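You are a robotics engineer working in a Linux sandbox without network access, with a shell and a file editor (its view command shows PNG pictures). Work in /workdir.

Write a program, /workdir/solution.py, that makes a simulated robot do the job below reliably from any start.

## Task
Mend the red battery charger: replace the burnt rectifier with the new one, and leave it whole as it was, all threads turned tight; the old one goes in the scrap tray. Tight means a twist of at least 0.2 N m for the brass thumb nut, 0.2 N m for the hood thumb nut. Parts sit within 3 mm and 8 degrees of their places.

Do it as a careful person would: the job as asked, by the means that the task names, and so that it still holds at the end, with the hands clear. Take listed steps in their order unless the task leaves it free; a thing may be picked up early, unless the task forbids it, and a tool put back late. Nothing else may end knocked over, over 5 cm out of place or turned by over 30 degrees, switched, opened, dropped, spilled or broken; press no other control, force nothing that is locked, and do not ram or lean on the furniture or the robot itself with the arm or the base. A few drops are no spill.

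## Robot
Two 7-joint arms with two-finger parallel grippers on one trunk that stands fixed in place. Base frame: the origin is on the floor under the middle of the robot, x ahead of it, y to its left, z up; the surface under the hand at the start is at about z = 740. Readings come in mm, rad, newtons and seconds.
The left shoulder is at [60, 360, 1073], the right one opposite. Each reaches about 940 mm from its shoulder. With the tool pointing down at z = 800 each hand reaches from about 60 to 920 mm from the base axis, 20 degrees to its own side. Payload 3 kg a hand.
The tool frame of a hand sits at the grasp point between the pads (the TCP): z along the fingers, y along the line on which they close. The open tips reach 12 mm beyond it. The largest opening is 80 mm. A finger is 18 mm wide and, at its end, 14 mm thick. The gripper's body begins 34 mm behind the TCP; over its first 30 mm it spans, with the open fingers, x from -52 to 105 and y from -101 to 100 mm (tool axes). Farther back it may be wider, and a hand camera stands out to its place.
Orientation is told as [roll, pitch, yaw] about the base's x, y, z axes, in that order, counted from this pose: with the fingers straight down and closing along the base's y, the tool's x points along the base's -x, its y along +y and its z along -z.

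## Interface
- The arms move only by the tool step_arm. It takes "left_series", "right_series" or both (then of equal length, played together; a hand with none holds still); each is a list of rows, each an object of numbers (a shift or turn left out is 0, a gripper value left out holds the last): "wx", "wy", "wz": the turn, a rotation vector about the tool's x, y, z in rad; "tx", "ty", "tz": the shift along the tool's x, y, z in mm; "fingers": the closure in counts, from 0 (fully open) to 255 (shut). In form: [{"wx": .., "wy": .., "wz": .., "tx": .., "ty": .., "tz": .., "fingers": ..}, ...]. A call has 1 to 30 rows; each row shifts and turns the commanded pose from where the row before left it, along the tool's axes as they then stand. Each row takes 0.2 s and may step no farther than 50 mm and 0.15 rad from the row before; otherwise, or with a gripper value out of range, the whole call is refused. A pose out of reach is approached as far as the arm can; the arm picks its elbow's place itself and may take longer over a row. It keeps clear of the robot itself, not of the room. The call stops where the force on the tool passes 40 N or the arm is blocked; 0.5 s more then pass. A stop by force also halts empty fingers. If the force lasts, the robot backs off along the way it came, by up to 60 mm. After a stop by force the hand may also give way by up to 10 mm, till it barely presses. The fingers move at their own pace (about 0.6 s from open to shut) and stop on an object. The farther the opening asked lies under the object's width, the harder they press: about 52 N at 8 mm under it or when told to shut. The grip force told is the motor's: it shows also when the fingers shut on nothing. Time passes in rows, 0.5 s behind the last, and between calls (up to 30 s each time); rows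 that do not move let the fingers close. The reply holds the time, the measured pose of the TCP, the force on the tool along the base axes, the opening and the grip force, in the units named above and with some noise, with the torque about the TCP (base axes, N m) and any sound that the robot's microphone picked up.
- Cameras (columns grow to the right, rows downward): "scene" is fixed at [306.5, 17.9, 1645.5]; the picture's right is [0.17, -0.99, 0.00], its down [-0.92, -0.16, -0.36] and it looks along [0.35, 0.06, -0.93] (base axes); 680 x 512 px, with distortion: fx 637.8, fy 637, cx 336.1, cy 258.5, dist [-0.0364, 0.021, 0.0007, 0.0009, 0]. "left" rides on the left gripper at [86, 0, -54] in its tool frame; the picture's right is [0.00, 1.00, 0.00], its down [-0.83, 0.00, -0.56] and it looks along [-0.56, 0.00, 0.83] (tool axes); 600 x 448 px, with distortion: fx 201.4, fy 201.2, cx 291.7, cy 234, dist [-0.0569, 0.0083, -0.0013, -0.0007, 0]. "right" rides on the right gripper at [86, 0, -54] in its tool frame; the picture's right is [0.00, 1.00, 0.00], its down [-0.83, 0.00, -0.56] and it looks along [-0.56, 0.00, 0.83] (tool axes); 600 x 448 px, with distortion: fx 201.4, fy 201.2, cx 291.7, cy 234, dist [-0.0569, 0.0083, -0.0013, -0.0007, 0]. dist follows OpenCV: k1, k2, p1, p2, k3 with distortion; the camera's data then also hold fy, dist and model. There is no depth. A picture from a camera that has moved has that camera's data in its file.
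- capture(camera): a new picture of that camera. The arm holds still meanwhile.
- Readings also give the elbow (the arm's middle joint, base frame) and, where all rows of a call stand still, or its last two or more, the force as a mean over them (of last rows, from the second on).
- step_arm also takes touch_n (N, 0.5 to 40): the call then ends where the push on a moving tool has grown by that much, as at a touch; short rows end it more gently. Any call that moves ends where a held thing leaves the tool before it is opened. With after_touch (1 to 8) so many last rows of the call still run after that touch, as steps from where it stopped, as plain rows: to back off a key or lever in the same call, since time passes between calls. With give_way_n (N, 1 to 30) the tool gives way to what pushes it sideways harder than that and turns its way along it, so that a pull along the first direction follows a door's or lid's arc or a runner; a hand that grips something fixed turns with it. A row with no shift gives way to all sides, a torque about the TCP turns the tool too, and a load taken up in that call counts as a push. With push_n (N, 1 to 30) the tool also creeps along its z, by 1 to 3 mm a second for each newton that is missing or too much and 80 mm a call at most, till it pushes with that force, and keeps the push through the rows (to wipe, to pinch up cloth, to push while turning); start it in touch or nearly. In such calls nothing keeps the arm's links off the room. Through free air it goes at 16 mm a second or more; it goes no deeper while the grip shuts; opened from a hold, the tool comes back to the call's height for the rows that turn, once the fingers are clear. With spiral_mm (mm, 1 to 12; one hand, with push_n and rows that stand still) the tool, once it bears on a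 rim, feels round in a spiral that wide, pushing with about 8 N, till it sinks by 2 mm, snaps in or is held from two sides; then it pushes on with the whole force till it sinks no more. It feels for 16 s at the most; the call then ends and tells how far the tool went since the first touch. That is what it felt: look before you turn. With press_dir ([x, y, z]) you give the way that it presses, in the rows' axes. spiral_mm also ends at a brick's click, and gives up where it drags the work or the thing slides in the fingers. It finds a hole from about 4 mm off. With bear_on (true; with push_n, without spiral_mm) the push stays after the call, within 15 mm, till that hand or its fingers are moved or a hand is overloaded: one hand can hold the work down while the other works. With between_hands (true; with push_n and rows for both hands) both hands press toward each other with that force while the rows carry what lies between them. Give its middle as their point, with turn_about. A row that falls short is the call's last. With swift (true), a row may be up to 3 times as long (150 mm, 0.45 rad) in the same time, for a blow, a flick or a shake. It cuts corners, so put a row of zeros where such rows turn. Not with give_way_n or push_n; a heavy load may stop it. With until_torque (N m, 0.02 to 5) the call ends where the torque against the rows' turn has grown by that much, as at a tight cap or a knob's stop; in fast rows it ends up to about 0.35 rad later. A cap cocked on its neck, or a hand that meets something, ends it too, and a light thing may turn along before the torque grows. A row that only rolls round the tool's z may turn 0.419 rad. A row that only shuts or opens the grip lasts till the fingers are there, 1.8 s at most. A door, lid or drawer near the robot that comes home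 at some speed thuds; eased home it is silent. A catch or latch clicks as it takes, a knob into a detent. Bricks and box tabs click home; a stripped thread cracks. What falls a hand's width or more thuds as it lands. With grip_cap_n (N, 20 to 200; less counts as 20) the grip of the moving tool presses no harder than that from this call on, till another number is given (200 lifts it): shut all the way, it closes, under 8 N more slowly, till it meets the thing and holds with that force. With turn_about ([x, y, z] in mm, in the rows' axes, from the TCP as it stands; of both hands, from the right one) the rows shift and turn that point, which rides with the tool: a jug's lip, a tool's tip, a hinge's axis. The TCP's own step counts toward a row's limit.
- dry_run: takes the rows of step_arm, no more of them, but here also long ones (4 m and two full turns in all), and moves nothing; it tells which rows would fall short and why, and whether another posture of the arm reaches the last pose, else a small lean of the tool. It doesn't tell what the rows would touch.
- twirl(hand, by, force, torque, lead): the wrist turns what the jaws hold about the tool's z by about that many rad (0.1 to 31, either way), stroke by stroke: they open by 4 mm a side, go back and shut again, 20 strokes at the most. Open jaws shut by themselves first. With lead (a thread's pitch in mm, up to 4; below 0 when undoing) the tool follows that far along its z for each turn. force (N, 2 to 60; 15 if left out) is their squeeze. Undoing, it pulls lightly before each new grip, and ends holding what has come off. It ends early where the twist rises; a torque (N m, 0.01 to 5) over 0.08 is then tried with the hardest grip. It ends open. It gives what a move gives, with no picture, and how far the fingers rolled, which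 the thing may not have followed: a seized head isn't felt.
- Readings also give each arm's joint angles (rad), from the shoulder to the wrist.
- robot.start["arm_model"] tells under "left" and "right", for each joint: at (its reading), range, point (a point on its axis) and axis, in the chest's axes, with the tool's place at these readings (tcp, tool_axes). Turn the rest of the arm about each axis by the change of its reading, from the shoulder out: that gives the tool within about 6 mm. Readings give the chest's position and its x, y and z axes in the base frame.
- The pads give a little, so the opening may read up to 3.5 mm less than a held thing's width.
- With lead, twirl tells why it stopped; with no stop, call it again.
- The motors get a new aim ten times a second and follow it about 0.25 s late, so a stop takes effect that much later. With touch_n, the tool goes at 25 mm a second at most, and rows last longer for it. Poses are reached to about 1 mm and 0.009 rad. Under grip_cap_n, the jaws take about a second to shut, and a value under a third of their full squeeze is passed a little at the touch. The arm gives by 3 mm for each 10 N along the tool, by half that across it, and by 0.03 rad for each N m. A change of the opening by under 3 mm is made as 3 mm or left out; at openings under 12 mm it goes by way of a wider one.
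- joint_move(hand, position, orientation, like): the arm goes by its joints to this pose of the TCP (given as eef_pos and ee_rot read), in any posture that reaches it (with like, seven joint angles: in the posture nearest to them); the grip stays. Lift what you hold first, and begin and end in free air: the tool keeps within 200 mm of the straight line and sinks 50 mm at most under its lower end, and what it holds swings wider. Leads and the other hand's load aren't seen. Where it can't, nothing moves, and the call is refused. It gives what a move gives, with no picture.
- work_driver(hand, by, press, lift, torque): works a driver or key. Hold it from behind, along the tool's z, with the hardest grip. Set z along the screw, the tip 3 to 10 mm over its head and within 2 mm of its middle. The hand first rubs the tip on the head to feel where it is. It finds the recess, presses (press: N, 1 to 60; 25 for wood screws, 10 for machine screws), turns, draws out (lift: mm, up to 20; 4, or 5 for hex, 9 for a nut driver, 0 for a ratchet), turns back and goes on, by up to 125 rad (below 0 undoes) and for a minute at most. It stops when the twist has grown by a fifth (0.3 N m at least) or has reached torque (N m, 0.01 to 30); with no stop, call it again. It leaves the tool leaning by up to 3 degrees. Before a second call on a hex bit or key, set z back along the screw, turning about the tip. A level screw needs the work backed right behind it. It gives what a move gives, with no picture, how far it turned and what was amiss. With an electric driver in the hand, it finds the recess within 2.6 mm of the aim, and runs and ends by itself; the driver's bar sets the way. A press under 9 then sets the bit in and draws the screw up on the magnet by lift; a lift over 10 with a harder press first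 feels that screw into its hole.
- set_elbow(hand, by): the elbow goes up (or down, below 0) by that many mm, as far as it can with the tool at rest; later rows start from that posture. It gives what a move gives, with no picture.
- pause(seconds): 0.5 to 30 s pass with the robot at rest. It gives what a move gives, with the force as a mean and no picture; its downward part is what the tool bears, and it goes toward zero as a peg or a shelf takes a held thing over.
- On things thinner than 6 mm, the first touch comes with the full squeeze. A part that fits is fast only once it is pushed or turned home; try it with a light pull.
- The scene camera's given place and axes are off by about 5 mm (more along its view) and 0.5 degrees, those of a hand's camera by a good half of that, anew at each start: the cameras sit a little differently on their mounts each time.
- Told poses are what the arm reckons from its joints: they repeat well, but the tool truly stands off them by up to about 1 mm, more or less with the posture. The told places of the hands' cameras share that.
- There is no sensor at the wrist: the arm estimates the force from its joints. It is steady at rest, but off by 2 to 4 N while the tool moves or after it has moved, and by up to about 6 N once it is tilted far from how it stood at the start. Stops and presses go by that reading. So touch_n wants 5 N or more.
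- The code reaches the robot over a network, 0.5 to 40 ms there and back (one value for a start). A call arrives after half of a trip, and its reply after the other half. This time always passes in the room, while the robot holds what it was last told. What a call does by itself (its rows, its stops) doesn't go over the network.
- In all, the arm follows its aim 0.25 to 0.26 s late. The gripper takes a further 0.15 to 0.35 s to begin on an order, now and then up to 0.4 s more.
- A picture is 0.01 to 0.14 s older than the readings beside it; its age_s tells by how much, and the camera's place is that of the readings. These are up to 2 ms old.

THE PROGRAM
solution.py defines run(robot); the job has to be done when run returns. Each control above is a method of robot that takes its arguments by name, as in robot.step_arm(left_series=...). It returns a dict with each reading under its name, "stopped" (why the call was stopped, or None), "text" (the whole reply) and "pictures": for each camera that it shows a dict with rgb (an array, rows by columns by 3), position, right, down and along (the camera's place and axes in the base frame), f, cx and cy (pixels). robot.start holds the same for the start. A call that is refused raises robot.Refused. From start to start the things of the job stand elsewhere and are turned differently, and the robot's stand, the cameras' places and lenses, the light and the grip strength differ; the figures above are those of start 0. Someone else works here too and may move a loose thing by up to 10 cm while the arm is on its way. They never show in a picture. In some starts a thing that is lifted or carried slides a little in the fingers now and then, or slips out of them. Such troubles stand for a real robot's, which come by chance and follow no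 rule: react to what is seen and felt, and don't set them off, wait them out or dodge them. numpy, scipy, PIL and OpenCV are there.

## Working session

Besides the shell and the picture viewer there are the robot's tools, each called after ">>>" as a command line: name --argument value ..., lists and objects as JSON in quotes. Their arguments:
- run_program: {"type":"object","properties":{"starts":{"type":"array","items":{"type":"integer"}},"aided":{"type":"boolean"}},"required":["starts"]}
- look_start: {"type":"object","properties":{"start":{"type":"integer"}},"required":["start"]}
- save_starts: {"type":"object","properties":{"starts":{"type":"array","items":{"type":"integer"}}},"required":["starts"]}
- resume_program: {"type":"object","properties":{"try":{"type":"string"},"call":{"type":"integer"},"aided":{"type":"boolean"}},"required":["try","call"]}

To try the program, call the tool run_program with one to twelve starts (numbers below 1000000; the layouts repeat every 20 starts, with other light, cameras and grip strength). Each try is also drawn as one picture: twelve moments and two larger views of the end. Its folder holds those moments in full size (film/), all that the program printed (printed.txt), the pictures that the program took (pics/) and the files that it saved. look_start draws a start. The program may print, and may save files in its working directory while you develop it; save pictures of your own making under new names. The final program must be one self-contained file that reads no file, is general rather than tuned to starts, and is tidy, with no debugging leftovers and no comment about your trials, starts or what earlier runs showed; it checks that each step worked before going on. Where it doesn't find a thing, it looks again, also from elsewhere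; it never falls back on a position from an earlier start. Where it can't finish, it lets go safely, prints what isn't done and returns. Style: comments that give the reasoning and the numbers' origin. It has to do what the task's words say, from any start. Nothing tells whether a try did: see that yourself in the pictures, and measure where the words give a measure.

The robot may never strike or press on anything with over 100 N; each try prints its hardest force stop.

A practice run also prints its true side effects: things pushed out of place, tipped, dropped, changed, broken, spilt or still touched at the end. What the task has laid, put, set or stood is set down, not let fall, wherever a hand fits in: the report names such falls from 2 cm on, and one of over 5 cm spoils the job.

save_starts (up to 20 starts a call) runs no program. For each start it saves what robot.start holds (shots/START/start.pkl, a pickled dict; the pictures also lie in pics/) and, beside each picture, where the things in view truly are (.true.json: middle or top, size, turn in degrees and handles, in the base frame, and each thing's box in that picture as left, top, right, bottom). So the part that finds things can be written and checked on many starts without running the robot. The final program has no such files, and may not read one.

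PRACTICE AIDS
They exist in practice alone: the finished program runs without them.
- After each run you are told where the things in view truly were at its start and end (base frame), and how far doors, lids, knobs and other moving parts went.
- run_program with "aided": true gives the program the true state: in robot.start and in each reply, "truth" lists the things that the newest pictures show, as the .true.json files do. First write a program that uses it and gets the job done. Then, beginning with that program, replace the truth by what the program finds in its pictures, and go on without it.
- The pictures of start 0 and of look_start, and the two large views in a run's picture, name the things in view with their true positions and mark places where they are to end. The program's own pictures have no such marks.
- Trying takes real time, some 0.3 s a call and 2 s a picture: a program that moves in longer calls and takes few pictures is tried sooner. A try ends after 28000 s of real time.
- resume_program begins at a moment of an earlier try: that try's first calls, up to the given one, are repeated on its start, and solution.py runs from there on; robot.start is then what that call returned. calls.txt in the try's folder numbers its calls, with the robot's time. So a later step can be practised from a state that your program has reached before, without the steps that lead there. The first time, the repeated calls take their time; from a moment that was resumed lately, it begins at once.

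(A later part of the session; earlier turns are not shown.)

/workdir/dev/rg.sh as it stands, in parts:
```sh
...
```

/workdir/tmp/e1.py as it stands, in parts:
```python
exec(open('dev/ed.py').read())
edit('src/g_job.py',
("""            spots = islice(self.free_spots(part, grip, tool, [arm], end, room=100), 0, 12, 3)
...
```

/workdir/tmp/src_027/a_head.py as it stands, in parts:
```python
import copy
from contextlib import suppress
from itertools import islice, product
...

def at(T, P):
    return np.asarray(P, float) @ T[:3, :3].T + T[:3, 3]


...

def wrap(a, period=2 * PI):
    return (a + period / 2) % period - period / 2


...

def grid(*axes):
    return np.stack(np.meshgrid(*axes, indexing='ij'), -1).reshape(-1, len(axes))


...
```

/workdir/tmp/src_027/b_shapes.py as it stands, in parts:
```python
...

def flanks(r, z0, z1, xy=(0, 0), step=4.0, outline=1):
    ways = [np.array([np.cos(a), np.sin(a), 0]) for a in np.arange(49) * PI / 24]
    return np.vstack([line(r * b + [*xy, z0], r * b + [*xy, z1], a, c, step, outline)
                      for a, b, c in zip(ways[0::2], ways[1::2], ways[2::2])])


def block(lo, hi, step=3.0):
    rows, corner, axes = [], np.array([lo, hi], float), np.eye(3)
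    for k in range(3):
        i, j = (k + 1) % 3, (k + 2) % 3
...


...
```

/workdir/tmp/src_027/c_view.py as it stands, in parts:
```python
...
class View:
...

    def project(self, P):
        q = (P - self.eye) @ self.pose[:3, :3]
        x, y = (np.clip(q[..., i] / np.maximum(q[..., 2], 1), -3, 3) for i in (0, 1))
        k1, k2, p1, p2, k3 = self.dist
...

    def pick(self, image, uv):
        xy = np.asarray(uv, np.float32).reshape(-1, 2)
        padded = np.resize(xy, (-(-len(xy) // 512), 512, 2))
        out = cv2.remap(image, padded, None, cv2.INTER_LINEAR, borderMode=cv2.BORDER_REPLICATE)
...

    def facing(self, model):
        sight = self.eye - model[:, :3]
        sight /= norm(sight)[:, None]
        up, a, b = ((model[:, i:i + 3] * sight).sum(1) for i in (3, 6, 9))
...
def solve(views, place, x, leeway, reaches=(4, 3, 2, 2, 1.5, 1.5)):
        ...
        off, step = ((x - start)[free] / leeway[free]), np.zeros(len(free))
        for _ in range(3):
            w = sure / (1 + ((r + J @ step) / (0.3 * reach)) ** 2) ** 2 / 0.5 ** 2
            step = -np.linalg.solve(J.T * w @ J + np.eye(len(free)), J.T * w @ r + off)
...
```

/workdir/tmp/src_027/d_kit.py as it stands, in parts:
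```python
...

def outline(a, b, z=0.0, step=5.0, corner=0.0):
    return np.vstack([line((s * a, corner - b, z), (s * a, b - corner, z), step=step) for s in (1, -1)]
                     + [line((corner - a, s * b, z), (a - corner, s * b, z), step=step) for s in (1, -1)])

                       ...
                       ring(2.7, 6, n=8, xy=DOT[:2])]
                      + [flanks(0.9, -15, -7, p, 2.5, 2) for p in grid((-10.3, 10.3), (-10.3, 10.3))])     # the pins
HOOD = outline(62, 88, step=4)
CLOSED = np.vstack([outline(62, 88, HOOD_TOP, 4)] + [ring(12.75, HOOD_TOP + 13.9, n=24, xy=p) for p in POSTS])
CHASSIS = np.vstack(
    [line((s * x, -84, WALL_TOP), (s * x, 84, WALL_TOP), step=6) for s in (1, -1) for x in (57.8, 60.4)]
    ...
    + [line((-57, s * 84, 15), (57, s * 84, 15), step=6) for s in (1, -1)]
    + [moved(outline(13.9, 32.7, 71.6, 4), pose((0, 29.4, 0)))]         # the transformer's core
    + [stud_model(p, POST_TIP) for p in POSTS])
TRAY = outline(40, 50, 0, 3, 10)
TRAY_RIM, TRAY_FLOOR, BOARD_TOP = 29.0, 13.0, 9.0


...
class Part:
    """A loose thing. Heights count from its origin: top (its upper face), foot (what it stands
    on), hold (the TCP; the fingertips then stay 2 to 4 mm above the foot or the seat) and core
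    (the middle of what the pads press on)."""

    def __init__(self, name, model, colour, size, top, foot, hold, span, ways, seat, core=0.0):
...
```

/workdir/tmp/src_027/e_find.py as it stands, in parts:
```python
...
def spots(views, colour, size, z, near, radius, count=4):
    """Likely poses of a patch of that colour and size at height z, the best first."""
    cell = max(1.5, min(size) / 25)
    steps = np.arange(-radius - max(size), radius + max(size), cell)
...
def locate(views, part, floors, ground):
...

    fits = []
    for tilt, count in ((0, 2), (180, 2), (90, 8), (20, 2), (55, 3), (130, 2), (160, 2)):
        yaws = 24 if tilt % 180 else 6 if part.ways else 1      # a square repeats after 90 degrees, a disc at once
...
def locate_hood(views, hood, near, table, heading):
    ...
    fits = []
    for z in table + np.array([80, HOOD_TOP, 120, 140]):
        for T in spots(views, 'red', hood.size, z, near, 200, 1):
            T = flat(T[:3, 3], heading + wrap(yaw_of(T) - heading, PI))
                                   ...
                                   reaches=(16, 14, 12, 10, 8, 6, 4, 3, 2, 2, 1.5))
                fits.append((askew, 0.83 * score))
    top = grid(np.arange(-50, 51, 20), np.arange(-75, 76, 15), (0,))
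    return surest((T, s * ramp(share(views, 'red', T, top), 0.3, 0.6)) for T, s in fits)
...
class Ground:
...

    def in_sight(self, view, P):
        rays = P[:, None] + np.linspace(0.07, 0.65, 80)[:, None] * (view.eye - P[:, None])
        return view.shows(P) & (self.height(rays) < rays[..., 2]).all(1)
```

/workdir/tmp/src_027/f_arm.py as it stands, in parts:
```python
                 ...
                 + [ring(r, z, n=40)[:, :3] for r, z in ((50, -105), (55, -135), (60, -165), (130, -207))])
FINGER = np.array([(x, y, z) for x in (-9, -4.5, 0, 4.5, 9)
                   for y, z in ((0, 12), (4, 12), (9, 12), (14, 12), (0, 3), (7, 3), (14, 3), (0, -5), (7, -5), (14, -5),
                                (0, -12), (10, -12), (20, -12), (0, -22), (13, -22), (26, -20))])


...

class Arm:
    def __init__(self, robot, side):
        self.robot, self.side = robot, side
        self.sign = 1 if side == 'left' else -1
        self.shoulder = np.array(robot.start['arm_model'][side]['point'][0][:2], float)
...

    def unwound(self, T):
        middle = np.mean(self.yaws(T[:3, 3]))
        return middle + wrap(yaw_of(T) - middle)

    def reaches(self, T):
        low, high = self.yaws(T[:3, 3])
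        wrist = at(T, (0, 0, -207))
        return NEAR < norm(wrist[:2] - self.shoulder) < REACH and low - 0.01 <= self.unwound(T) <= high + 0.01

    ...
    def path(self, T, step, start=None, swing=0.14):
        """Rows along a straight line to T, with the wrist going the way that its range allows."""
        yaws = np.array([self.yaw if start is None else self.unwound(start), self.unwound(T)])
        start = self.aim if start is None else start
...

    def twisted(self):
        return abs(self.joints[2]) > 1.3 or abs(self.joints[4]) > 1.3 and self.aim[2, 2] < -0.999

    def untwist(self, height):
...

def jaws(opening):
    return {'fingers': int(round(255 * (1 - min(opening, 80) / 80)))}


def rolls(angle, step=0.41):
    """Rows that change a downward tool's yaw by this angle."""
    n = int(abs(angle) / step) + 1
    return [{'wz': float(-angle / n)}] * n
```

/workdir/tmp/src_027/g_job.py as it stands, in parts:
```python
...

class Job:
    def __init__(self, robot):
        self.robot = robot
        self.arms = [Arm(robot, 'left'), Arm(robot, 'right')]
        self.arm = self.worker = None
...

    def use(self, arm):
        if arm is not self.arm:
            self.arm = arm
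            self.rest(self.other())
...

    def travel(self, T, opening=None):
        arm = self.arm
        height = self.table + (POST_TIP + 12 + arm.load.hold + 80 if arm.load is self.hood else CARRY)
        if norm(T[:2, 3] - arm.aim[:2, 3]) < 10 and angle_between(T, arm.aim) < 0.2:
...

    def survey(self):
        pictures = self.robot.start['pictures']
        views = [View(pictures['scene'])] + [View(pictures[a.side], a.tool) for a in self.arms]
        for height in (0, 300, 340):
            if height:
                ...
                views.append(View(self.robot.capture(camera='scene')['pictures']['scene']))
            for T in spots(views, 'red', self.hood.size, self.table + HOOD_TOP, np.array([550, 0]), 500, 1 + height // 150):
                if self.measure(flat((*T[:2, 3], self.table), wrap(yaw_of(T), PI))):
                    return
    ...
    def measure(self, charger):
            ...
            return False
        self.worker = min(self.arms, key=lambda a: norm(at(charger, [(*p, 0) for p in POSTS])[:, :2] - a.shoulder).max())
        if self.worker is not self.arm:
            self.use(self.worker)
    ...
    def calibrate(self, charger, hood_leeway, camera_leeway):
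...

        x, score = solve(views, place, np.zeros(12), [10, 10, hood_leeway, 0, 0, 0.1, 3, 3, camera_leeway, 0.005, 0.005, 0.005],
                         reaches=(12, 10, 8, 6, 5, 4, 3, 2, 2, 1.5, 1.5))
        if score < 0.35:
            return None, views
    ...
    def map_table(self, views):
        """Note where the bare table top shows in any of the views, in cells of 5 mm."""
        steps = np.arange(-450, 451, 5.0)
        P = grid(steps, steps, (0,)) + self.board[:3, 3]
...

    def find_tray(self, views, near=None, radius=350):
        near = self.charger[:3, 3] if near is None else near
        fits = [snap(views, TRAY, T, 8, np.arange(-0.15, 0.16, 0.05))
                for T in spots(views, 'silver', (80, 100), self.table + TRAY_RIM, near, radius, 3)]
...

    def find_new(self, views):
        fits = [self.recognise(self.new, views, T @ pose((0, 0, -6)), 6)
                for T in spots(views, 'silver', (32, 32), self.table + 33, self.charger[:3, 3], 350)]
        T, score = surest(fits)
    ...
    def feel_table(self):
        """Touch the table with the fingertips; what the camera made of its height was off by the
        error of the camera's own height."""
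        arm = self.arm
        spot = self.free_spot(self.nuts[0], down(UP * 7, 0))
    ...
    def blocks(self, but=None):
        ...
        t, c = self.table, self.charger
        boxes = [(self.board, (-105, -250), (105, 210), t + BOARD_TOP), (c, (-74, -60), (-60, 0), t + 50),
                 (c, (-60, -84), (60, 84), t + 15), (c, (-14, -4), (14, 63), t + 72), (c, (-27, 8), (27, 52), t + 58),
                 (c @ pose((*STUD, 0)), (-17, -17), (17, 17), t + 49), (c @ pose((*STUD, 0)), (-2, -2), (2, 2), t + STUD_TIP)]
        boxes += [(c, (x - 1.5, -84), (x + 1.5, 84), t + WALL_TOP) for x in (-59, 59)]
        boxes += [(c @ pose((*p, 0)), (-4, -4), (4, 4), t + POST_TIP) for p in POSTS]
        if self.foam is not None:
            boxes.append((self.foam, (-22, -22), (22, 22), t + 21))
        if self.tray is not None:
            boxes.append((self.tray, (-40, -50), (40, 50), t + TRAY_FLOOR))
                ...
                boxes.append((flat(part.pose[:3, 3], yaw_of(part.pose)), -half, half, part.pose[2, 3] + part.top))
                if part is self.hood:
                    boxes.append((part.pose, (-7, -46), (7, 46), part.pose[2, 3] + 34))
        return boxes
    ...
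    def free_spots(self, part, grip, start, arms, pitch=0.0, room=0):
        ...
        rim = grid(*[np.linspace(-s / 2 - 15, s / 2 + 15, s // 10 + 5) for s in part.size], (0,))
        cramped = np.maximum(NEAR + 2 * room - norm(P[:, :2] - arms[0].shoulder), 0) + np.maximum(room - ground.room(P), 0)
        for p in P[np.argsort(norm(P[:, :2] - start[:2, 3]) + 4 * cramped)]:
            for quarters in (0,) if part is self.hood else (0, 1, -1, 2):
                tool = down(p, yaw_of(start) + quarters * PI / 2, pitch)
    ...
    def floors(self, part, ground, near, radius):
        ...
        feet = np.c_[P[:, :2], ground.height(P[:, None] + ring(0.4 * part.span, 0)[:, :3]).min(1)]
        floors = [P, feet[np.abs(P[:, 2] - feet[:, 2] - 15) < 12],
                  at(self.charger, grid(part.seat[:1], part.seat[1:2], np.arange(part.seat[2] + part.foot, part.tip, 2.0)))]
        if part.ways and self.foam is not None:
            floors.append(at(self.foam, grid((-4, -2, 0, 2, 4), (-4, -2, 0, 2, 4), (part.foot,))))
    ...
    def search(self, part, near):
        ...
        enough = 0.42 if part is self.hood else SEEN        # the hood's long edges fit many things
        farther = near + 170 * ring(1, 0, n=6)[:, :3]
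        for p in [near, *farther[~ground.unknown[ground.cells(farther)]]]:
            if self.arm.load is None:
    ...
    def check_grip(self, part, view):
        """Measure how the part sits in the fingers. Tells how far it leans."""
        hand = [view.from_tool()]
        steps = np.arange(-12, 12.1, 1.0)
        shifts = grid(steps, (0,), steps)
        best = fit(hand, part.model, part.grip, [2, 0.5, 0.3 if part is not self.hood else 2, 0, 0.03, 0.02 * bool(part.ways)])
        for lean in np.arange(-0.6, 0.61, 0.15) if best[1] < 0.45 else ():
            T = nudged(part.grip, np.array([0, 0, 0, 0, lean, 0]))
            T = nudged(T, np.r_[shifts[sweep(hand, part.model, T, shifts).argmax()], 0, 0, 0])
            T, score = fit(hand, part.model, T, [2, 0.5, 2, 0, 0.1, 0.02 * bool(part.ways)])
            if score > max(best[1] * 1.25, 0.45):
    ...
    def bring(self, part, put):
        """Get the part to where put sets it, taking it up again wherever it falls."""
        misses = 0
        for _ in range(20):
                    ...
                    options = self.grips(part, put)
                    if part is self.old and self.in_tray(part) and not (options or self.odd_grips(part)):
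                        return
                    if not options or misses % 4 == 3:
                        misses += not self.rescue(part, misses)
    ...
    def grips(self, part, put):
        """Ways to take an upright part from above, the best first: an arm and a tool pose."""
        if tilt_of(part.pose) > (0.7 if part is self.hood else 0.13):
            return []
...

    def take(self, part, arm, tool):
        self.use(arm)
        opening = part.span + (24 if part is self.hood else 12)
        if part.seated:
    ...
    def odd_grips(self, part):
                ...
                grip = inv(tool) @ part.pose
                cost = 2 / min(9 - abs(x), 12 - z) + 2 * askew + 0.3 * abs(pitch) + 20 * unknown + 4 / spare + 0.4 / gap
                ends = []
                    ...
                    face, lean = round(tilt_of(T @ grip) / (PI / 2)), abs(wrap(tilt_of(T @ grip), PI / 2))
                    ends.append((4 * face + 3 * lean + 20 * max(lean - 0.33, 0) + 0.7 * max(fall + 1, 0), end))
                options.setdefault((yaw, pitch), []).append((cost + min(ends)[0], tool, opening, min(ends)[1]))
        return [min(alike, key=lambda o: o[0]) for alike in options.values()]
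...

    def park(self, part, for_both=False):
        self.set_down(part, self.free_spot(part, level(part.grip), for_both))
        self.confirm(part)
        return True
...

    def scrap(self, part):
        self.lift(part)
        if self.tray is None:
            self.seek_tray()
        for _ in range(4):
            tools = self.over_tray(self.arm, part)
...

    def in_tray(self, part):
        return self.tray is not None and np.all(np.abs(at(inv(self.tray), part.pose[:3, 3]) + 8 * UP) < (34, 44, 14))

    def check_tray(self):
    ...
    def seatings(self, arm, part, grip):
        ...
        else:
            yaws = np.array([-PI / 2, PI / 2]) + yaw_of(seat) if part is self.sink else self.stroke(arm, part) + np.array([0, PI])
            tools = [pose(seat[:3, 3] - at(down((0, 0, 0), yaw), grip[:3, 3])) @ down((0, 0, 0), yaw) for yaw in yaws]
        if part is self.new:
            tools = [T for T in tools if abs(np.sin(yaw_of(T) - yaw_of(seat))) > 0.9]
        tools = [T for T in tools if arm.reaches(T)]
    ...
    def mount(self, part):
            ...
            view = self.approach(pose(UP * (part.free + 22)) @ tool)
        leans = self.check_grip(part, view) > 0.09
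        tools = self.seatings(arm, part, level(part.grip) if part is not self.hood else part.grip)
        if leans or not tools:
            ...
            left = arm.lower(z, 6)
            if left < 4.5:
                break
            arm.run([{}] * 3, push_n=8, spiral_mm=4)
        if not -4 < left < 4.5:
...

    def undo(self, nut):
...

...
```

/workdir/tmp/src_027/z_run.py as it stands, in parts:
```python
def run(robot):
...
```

```bash
cd /workdir && cat > tmp/e2.py <<'E'
exec(open('dev/ed.py').read())
edit('src/a_head.py',
("import copy\n", '''"""Mend the red battery charger: the new rectifier takes the place of the burnt one.

The charger's leaflet gives the order: rectifier, heat sink and brass nut on the middle stud, then
the hood and its two nuts. The program takes these off, parks them on bare table, and builds up again.

Things are found by laying edge models of the parts on the hand cameras' pictures. A part is looked
at just before it is taken, in the fingers before it goes on a stud, and again after it is let go.
One that has fallen or been moved is searched for, stood up and taken again.

Lengths are in mm, angles in rad, and poses are 4 x 4 matrices in the base frame.
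"""
import copy
'''),
("def wrap(a, period=2 * PI):\n", 'def wrap(a, period=2 * PI):\n'),
("def at(T, P):\n", 'def at(T, P):\n    """Where points that are given in frame T lie."""\n'),
("def grid(*axes):\n", 'def grid(*axes):\n    """All combinations of these coordinates, one point a row."""\n'))
edit('src/b_shapes.py',
("outline=1):\n", 'outline=1):\n    """A cylinder\'s side as 24 lines, of which a camera sees the two that it grazes."""\n'),
("def block(lo, hi, step=3.0):\n", 'def block(lo, hi, step=3.0):\n    """The twelve edges of a box."""\n'))
edit('src/c_view.py',
("    def project(self, P):\n", '    def project(self, P):\n        """Pixels of points. The lens model is held at twice the focal length, past the picture\'s corners."""\n'),
("    def pick(self, image, uv):\n", '    def pick(self, image, uv):\n        """The image\'s values at any number of places; OpenCV wants these as a map with short rows."""\n'),
("    def facing(self, model):\n", '    def facing(self, model):\n        """Which edge points are turned to the camera, by more than the 5 degrees that blur swallows."""\n'),
("""        for _ in range(3):
            w = sure""","""        for _ in range(3):                  # least squares for edges good to 0.5 px, with strays weighed down
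            w = sure"""))
edit('src/d_kit.py',
("def outline(a, b, z=0.0, step=5.0, corner=0.0):\n", 'def outline(a, b, z=0.0, step=5.0, corner=0.0):\n    """A level rectangle with these half sides, less its rounded corners."""\n'),
("""                      + [flanks(0.9, -15, -7, p, 2.5, 2) for p in grid((-10.3, 10.3), (-10.3, 10.3))])     # the pins
""","""                      + [flanks(0.9, -15, -7, p, 2.5, 2) for p in grid((-10.3, 10.3), (-10.3, 10.3))])  # pins
"""),
("""HOOD = outline(62, 88, step=4)
CLOSED =""","""HOOD = outline(62, 88, step=4)
# The closed charger shows its hood's top and nuts; the open one its two walls, floor, core and posts.
CLOSED ="""),
("""    + [moved(outline(13.9, 32.7, 71.6, 4), pose((0, 29.4, 0)))]         # the transformer's core
""","""    + [moved(outline(13.9, 32.7, 71.6, 4), pose((0, 29.4, 0)))]
"""),
("TRAY_RIM, TRAY_FLOOR, BOARD_TOP = 29.0, 13.0, 9.0\n","TRAY_RIM, TRAY_FLOOR, BOARD_TOP = 29.0, 13.0, 9.0       # over the table\n"),
("""    \"\"\"A loose thing. Heights count from its origin: top (its upper face), foot (what it stands
    on), hold (the TCP; the fingertips then stay 2 to 4 mm above the foot or the seat) and core
    (the middle of what the pads press on).\"\"\"
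""","""    \"\"\"A loose thing. Size is that of its patch of colour, span its width between the pads. Heights
    count from its origin: top (its upper face), foot (what it stands on), hold (the TCP; the fingertips
    then stay 2 to 4 mm above the foot or the seat) and core (the middle of what the pads press on).\"\"\"
"""))
edit('src/e_find.py',
("""    \"\"\"Likely poses of a patch of that colour and size at height z, the best first.\"\"\"
""","""    \"\"\"Likely poses of a patch of that colour and size at height z, the best first. A place counts
    by how much more of the colour lies in the patch than in a band round it.\"\"\"
"""),
("""    fits = []
    for tilt, count in ((0, 2)""","""    fits = []                               # it may stand, lie on its back or side, or lean on something
    for tilt, count in ((0, 2)"""),
("""    for z in table + np.array([80, HOOD_TOP, 120, 140]):
""","""    for z in table + np.array([80, HOOD_TOP, 120, 140]):    # on the table, home, or caught on posts and walls
"""),
("""                fits.append((askew, 0.83 * score))
""","""                fits.append((askew, 0.83 * score))          # a freer fit finds more edges by chance
"""),
("    def in_sight(self, view, P):\n", '    def in_sight(self, view, P):\n        """Which points no known thing hides from the camera."""\n'))
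edit('src/f_arm.py',
("""FINGER = np.array([(x, y, z) for x in (-9, -4.5, 0, 4.5, 9)
                   for y, z in ((0, 12), (4, 12), (9, 12), (14, 12), (0, 3), (7, 3), (14, 3), (0, -5), (7, -5), (14, -5),
                                (0, -12), (10, -12), (20, -12), (0, -22), (13, -22), (26, -20))])
""","""# A finger, with y from its pad: 18 mm wide, 14 mm thick at its end and thicker toward its root.
FINGER = np.array([(x, y, z) for x in (-9, -4.5, 0, 4.5, 9)
                   for y, z in ((0, 12), (4, 12), (9, 12), (14, 12), (0, 3), (7, 3), (14, 3), (0, -5), (7, -5),
                                (14, -5), (0, -12), (10, -12), (20, -12), (0, -22), (13, -22), (26, -20))])
"""),
("class Arm:\n", 'class Arm:\n    """Rows are steps from the commanded pose, so that one (aim) is kept beside the measured one (tool)."""\n\n'),
("    def unwound(self, T):\n", '    def unwound(self, T):\n        """T\'s yaw, counted so that it falls in the wrist\'s range."""\n'),
("        wrist = at(T, (0, 0, -207))\n", "        wrist = at(T, (0, 0, -207))         # by the arm's model\n"),
("""        \"\"\"Rows along a straight line to T, with the wrist going the way that its range allows.\"\"\"
""","""        \"\"\"Rows along a straight line to T, with the wrist going the way that its range allows;
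        a row may turn by 0.15 rad.\"\"\"
"""),
("    def twisted(self):\n", '    def twisted(self):\n        """In the plain posture the two roll joints stay well under a quarter turn."""\n'),
("def jaws(opening):\n", 'def jaws(opening):\n    """The row for an opening in mm."""\n'),
("""    \"\"\"Rows that change a downward tool's yaw by this angle.\"\"\"
""","""    \"\"\"Rows that change a downward tool's yaw by this angle; a pure roll may be 0.419 rad a row.\"\"\"
"""))
edit('src/g_job.py',
("class Job:\n", 'class Job:\n    """One arm (worker) does the work on the charger; the other helps with what that one cannot reach."""\n\n'),
("    def use(self, arm):\n", '    def use(self, arm):\n        """Only one arm is over the table at a time."""\n'),
("""    def travel(self, T, opening=None):
""","""    def travel(self, T, opening=None):
        \"\"\"Go to T over all that stands about. The hood's sides hang 80 mm down and have to clear the posts.\"\"\"
"""),
("""    def survey(self):
""","""    def survey(self):
        \"\"\"Look for the hood's red anywhere in reach: in the first pictures, then with the arms
        out of the scene camera's way and from two heights with the hand cameras.\"\"\"
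"""),
("""            for T in spots(views, 'red', self.hood.size, self.table + HOOD_TOP, np.array([550, 0]), 500, 1 + height // 150):
""","""            for T in spots(views, 'red', self.hood.size, self.table + HOOD_TOP, 550 * X, 500, 1 + height // 150):
"""),
("""        self.worker = min(self.arms, key=lambda a: norm(at(charger, [(*p, 0) for p in POSTS])[:, :2] - a.shoulder).max())
""","""        posts = at(charger, [(*p, 0) for p in POSTS])[:, :2]
        self.worker = min(self.arms, key=lambda a: norm(posts - a.shoulder).max())
"""),
("""        x, score = solve(views, place, np.zeros(12), [10, 10, hood_leeway, 0, 0, 0.1, 3, 3, camera_leeway, 0.005, 0.005, 0.005],
                         reaches=(12, 10, 8, 6, 5, 4, 3, 2, 2, 1.5, 1.5))
""","""        mount = [3, 3, camera_leeway, 0.005, 0.005, 0.005]      # a hand's camera is off by 3 mm and 0.3 degrees
        x, score = solve(views, place, np.zeros(12), [10, 10, hood_leeway, 0, 0, 0.1, *mount],
                         reaches=(12, 10, 8, 6, 5, 4, 3, 2, 2, 1.5, 1.5))
"""),
("""        \"\"\"Note where the bare table top shows in any of the views, in cells of 5 mm.\"\"\"
""","""        \"\"\"Note where the bare table top shows in any of the views, in cells of 5 mm. Its colour is taken
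        from before the board; a shadow changes the light by up to 0.55 in the logarithm, but hardly the hue.\"\"\"
"""),
("""    def find_tray(self, views, near=None, radius=350):
""","""    def find_tray(self, views, near=None, radius=350):
        \"\"\"Tells whether the scrap tray shows near that point, and notes its pose if so.\"\"\"
"""),
("""    def find_new(self, views):
""","""    def find_new(self, views):
        \"\"\"The new rectifier on its foam, its top 33 mm over the table; if not seen, it is searched for later.\"\"\"
"""),
("""        \"\"\"Touch the table with the fingertips; what the camera made of its height was off by the
        error of the camera's own height.\"\"\"
""","""        \"\"\"Touch the table with the fingertips, 12 mm beyond the TCP; what the camera made of its
        height was off by the error of the camera's own height.\"\"\"
"""),
("""        boxes = [(self.board, (-105, -250), (105, 210), t + BOARD_TOP), (c, (-74, -60), (-60, 0), t + 50),
                 (c, (-60, -84), (60, 84), t + 15), (c, (-14, -4), (14, 63), t + 72), (c, (-27, 8), (27, 52), t + 58),
                 (c @ pose((*STUD, 0)), (-17, -17), (17, 17), t + 49), (c @ pose((*STUD, 0)), (-2, -2), (2, 2), t + STUD_TIP)]
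""","""        boxes = [(self.board, (-105, -250), (105, 210), t + BOARD_TOP),
                 (c, (-74, -60), (-60, 0), t + 50),                         # the terminals on the front
                 (c, (-60, -84), (60, 84), t + 15),                         # the floor
                 (c, (-14, -4), (14, 63), t + 72),                          # the transformer's core
                 (c, (-27, 8), (27, 52), t + 58),                           # and its coil
                 (c @ pose((*STUD, 0)), (-17, -17), (17, 17), t + 49),      # the rectifier's socket
                 (c @ pose((*STUD, 0)), (-2, -2), (2, 2), t + STUD_TIP)]
"""),
("""                if part is self.hood:
                    boxes.append((part.pose, (-7""","""                if part is self.hood:                                       # its handle
                    boxes.append((part.pose, (-7"""),
("""        cramped = np.maximum(NEAR + 2 * room - norm(P[:, :2] - arms[0].shoulder), 0) + np.maximum(room - ground.room(P), 0)
""","""        cramped = np.maximum(NEAR + 2 * room - norm(P[:, :2] - arms[0].shoulder), 0)
        cramped += np.maximum(room - ground.room(P), 0)
"""),
("""        floors = [P, feet[np.abs(P[:, 2] - feet[:, 2] - 15) < 12],
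                  at(self.charger, grid(part.seat[:1], part.seat[1:2], np.arange(part.seat[2] + part.foot, part.tip, 2.0)))]
""","""        stud = grid(part.seat[:1], part.seat[1:2], np.arange(part.seat[2] + part.foot, part.tip, 2.0))
        floors = [P, feet[np.abs(P[:, 2] - feet[:, 2] - 15) < 12], at(self.charger, stud)]
"""),
("""        farther = near + 170 * ring(1, 0, n=6)[:, :3]
""","""        farther = near + 170 * ring(1, 0, n=6)[:, :3]       # each look covers 125 mm round its point
"""),
("""        \"\"\"Measure how the part sits in the fingers. Tells how far it leans.\"\"\"
""","""        \"\"\"Measure how the part sits in the fingers; it can slide along the pads and pivot between
        them, but not shift across. Tells how far it leans.\"\"\"
"""),
("""        best = fit(hand, part.model, part.grip, [2, 0.5, 0.3 if part is not self.hood else 2, 0, 0.03, 0.02 * bool(part.ways)])
""","""        spin = 0.02 * bool(part.ways)
        best = fit(hand, part.model, part.grip, [2, 0.5, 0.3 if part is not self.hood else 2, 0, 0.03, spin])
"""),
("[2, 0.5, 2, 0, 0.1, 0.02 * bool(part.ways)])","[2, 0.5, 2, 0, 0.1, spin])"),
("""        \"\"\"Get the part to where put sets it, taking it up again wherever it falls.\"\"\"
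""","""        \"\"\"Get the part to where put sets it, taking it up again wherever it falls. Each way to
        grip it gets two tries.\"\"\"
"""),
("""not (options or self.odd_grips(part)):
                        return
""","""not (options or self.odd_grips(part)):
                        return                                          # where it belongs, and no hand fits in
"""),
("""        \"\"\"Ways to take an upright part from above, the best first: an arm and a tool pose.\"\"\"
""","""        \"\"\"Ways to take an upright part from above: an arm and a tool pose. The best come first: they
        reach the goal without a change of hands and with the least turn of the wrist.\"\"\"
"""),
("""    def take(self, part, arm, tool):
""","""    def take(self, part, arm, tool):
        \"\"\"Look at the part from just above, as it may have been moved meanwhile, and grip it.\"\"\"
"""),
("""                cost = 2 / min(9 - abs(x), 12 - z)""","""                # Worst is a grip by the pads' very edge, then one askew, pitched, or with little room.
                cost = 2 / min(9 - abs(x), 12 - z)"""),
("""                    ends.append((4 * face + 3 * lean + 20 * max(lean - 0.33, 0) + 0.7 * max(fall + 1, 0), end))
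""","""                    # Leaning by over 0.33 rad it may topple the wrong way when it is let go.
                    ends.append((4 * face + 3 * lean + 20 * max(lean - 0.33, 0) + 0.7 * max(fall + 1, 0), end))
"""),
("""    def park(self, part, for_both=False):
""","""    def park(self, part, for_both=False):
        \"\"\"Stand the part on the table; to change hands, where both arms reach it.\"\"\"
"""),
("""    def scrap(self, part):
""","""    def scrap(self, part):
        \"\"\"Stand the part in the tray, which is loose and so is looked at once more from above.\"\"\"
"""),
("""    def in_tray(self, part):
""","""    def in_tray(self, part):
        \"\"\"Its middle lies between the tray's sides, and low enough not to be on the rim.\"\"\"
"""),
("""            yaws = np.array([-PI / 2, PI / 2]) + yaw_of(seat) if part is self.sink else self.stroke(arm, part) + np.array([0, PI])
            tools = [pose(seat[:3, 3] - at(down((0, 0, 0), yaw), grip[:3, 3])) @ down((0, 0, 0), yaw) for yaw in yaws]
        if part is self.new:
""","""            first = yaw_of(seat) - PI / 2 if part is self.sink else self.stroke(arm, part)
            tools = [down((0, 0, 0), yaw) for yaw in (first, first + PI)]
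            tools = [pose(seat[:3, 3] - at(T, grip[:3, 3])) @ T for T in tools]
        if part is self.new:                # between the walls the fingers only fit across the charger
"""),
("""        leans = self.check_grip(part, view) > 0.09
""","""        leans = self.check_grip(part, view) > 0.09          # it would jam on the stud
"""),
("""            if left < 4.5:
                break
""","""            if left < 4.5:                                  # on a stud's tip, 10 mm or more would be left
                break
"""),
("""    def undo(self, nut):
""","""    def undo(self, nut):
        \"\"\"Turn a nut back by half turns, rising with its thread, till it comes along with the fingers.\"\"\"
"""),
("""    def fasten(self, nut):
""","""    def fasten(self, nut):
        \"\"\"Put a nut on its stud and screw it tight, on its seat and not somewhere above.\"\"\"
"""),
("""            far = raised > 2 * PITCH
""","""            far = raised > 2 * PITCH        # the last two turns go slowly, since a stop comes late
"""),
("""        self.seek_tray()
        self.travel(self.hover(self.old""","""        \"\"\"Someone may have moved the tray or the burnt rectifier since.\"\"\"
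        self.seek_tray()
        self.travel(self.hover(self.old"""))
edit('src/z_run.py',("except (Stuck, robot.Refused) as why:","except (Stuck, Dropped, robot.Refused) as why:"))
E
python tmp/e2.py && python build.py && awk 'length>120 {print FILENAME":"FNR": "length}' src/*.py; python - <<'E'
import ast,difflib
def strip(f):
    t=ast.parse(open(f).read())
    for n in ast.walk(t):
        if isinstance(n,(ast.Module,ast.FunctionDef,ast.ClassDef)) and ast.get_docstring(n) is not None: n.body=n.body[1:] or [ast.Pass()]
    return ast.unparse(t).split('\n')
for l in difflib.unified_diff(strip('/workdir/tmp/before.py'),strip('/workdir/solution.py'),n=0,lineterm=''):
    if not l.startswith('@@'): print(l[:210])
E
```

```text
--- 
+++ 
-            for T in spots(views, 'red', self.hood.size, self.table + HOOD_TOP, np.array([550, 0]), 500, 1 + height // 150):
+            for T in spots(views, 'red', self.hood.size, self.table + HOOD_TOP, 550 * X, 500, 1 + height // 150):
-        self.worker = min(self.arms, key=lambda a: norm(at(charger, [(*p, 0) for p in POSTS])[:, :2] - a.shoulder).max())
+        posts = at(charger, [(*p, 0) for p in POSTS])[:, :2]
+        self.worker = min(self.arms, key=lambda a: norm(posts - a.shoulder).max())
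-        x, score = solve(views, place, np.zeros(12), [10, 10, hood_leeway, 0, 0, 0.1, 3, 3, camera_leeway, 0.005, 0.005, 0.005], reaches=(12, 10, 8, 6, 5, 4, 3, 2, 2, 1.5, 1.5))
+        mount = [3, 3, camera_leeway, 0.005, 0.005, 0.005]
+        x, score = solve(views, place, np.zeros(12), [10, 10, hood_leeway, 0, 0, 0.1, *mount], reaches=(12, 10, 8, 6, 5, 4, 3, 2, 2, 1.5, 1.5))
-        cramped = np.maximum(NEAR + 2 * room - norm(P[:, :2] - arms[0].shoulder), 0) + np.maximum(room - ground.room(P), 0)
+        cramped = np.maximum(NEAR + 2 * room - norm(P[:, :2] - arms[0].shoulder), 0)
+        cramped += np.maximum(room - ground.room(P), 0)
-        floors = [P, feet[np.abs(P[:, 2] - feet[:, 2] - 15) < 12], at(self.charger, grid(part.seat[:1], part.seat[1:2], np.arange(part.seat[2] + part.foot, part.tip, 2.0)))]
+        stud = grid(part.seat[:1], part.seat[1:2], np.arange(part.seat[2] + part.foot, part.tip, 2.0))
+        floors = [P, feet[np.abs(P[:, 2] - feet[:, 2] - 15) < 12], at(self.charger, stud)]
-        best = fit(hand, part.model, part.grip, [2, 0.5, 0.3 if part is not self.hood else 2, 0, 0.03, 0.02 * bool(part.ways)])
+        spin = 0.02 * bool(part.ways)
+        best = fit(hand, part.model, part.grip, [2, 0.5, 0.3 if part is not self.hood else 2, 0, 0.03, spin])
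-            T, score = fit(hand, part.model, T, [2, 0.5, 2, 0, 0.1, 0.02 * bool(part.ways)])
+            T, score = fit(hand, part.model, T, [2, 0.5, 2, 0, 0.1, spin])
-            yaws = np.array([-PI / 2, PI / 2]) + yaw_of(seat) if part is self.sink else self.stroke(arm, part) + np.array([0, PI])
-            tools = [pose(seat[:3, 3] - at(down((0, 0, 0), yaw), grip[:3, 3])) @ down((0, 0, 0), yaw) for yaw in yaws]
+            first = yaw_of(seat) - PI / 2 if part is self.sink else self.stroke(arm, part)
+            tools = [down((0, 0, 0), yaw) for yaw in (first, first + PI)]
+            tools = [pose(seat[:3, 3] - at(T, grip[:3, 3])) @ T for T in tools]
-    except (Stuck, robot.Refused) as why:
+    except (Stuck, Dropped, robot.Refused) as why:
```

```bash
cd /workdir && cat > tmp/x66.py <<'E'
def EXTRA(job):
    job.brass.last=np.array([499.,4,747]); job.brass.pose=None
E
python build.py --ck runs/026_start66/v0392.pkl --extra tmp/x66.py; ls runs/026_start71/v03[012]*; bash dev/rg.sh 026_start71 305 330 | grep -v "^[0-9]* \. "
```

```text
resume at call 392
runs/026_start71/v0301.pkl
runs/026_start71/v0304.pkl
runs/026_start71/v0308.pkl
runs/026_start71/v0318.pkl
runs/026_start71/v0321.pkl
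runs/026_start71/v0324.pkl
runs/026_start71/v0327.pkl
308 < recognise burnt rectifier = ([621. -13.3 794.3] y-0.5 t0.0, 0.58) 
311 < close_on burnt rectifier = True 
311 < take burnt rectifier = True 
311 > scrap burnt rectifier
314 PRINT the burnt rectifier slipped out of the fingers
315 > search burnt rectifier [ 570. -164.6 880.6]
327 < locate ([ 579.7 -164.1 758.7] y171.4 t180.0, 0.49) views 4 3 s
327 truth burnt rectifier [579.0, -165.0, 763.0] 261.0 180
327 PRINT done: scrap the burnt rectifier
327 === STEP 11
327 > bring new rectifier mount
327 > take new rectifier right [ 672.1 -163.9 777.1] y89.9 t180.0
```

>>> resume_program --try "026_start66" --call 392 --aided true

```text
start 66: the program ran to its end; ended at 2544 s after 973 calls; force stops 1, the hardest at 118 N; side effects: none; picture: runs/028_start66/film.png
truly, at the start (base frame, mm): new rectifier middle [673.0, -115.0, 762.0], turned -90.0 degrees; charger hood middle [623.0, 70.0, 816.0], turned -90.0 degrees; hood thumb nut middle [581.0, 140.0, 846.0], turned -90.0 degrees; hood thumb nut middle [665.0, 0.0, 846.0], turned -90.0 degrees; scrap top [571.0, -115.0, 753.0], turned -90.0 degrees; charger chassis middle [617.0, 70.0, 801.0], turned -90.0 degrees; lead plate pack middle [588.0, -258.0, 803.0], turned -90.0 degrees; lead plate pack middle [588.0, -320.0, 803.0], turned -90.0 degrees; lead plate pack middle [588.0, -382.0, 803.0], turned -90.0 degrees; lead plate pack middle [708.0, -258.0, 803.0], turned -90.0 degrees; lead plate pack middle [708.0, -320.0, 803.0], turned -90.0 degrees; repair board middle [623.0, 50.0, 750.0], turned -90.0 degrees; lead plate pack middle [708.0, -382.0, 803.0], turned -90.0 degrees; plate stand middle [648.0, -320.0, 751.0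], turned -90.0 degrees; scrap tray middle [571.0, -115.0, 759.0], turned -90.0 degrees; folded blue t-shirt middle [692.0, 478.0, 769.0], turned -89.0 degrees
truly, at the end (base frame, mm): heat sink middle [560.0, -52.0, 758.0], turned 43.0 degrees; charger hood middle [579.0, 61.0, 816.0], turned -118.0 degrees; hood thumb nut middle [573.0, 143.0, 846.0], turned 43.0 degrees; hood thumb nut middle [585.0, -20.0, 846.0], turned -38.0 degrees; burnt rectifier middle [570.0, -124.0, 763.0], turned -45.0 degrees; scrap top [569.0, -123.0, 753.0], turned -90.0 degrees; lead plate pack middle [588.0, -382.0, 803.0], turned -90.0 degrees; six-cell battery case middle [608.0, -585.0, 786.0], turned -90.0 degrees; lead plate pack middle [588.0, -320.0, 803.0], turned -90.0 degrees; folded blue t-shirt middle [692.0, 478.0, 769.0], turned -89.0 degrees; lead plate pack middle [588.0, -258.0, 803.0], turned -90.0 degrees; folded blue t-shirt middle [699.0, 481.0, 749.0], turned -91.0 degrees; lead plate pack middle [708.0, -382.0, 803.0], turned -90.0 degrees; lead link middle [568.0, -761.0, 751.0], turned 0.0 degrees; plate stand middle [648.0, -320.0, 751.0], turned -90.0 degrees
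steps done 18 real 2661 s
```

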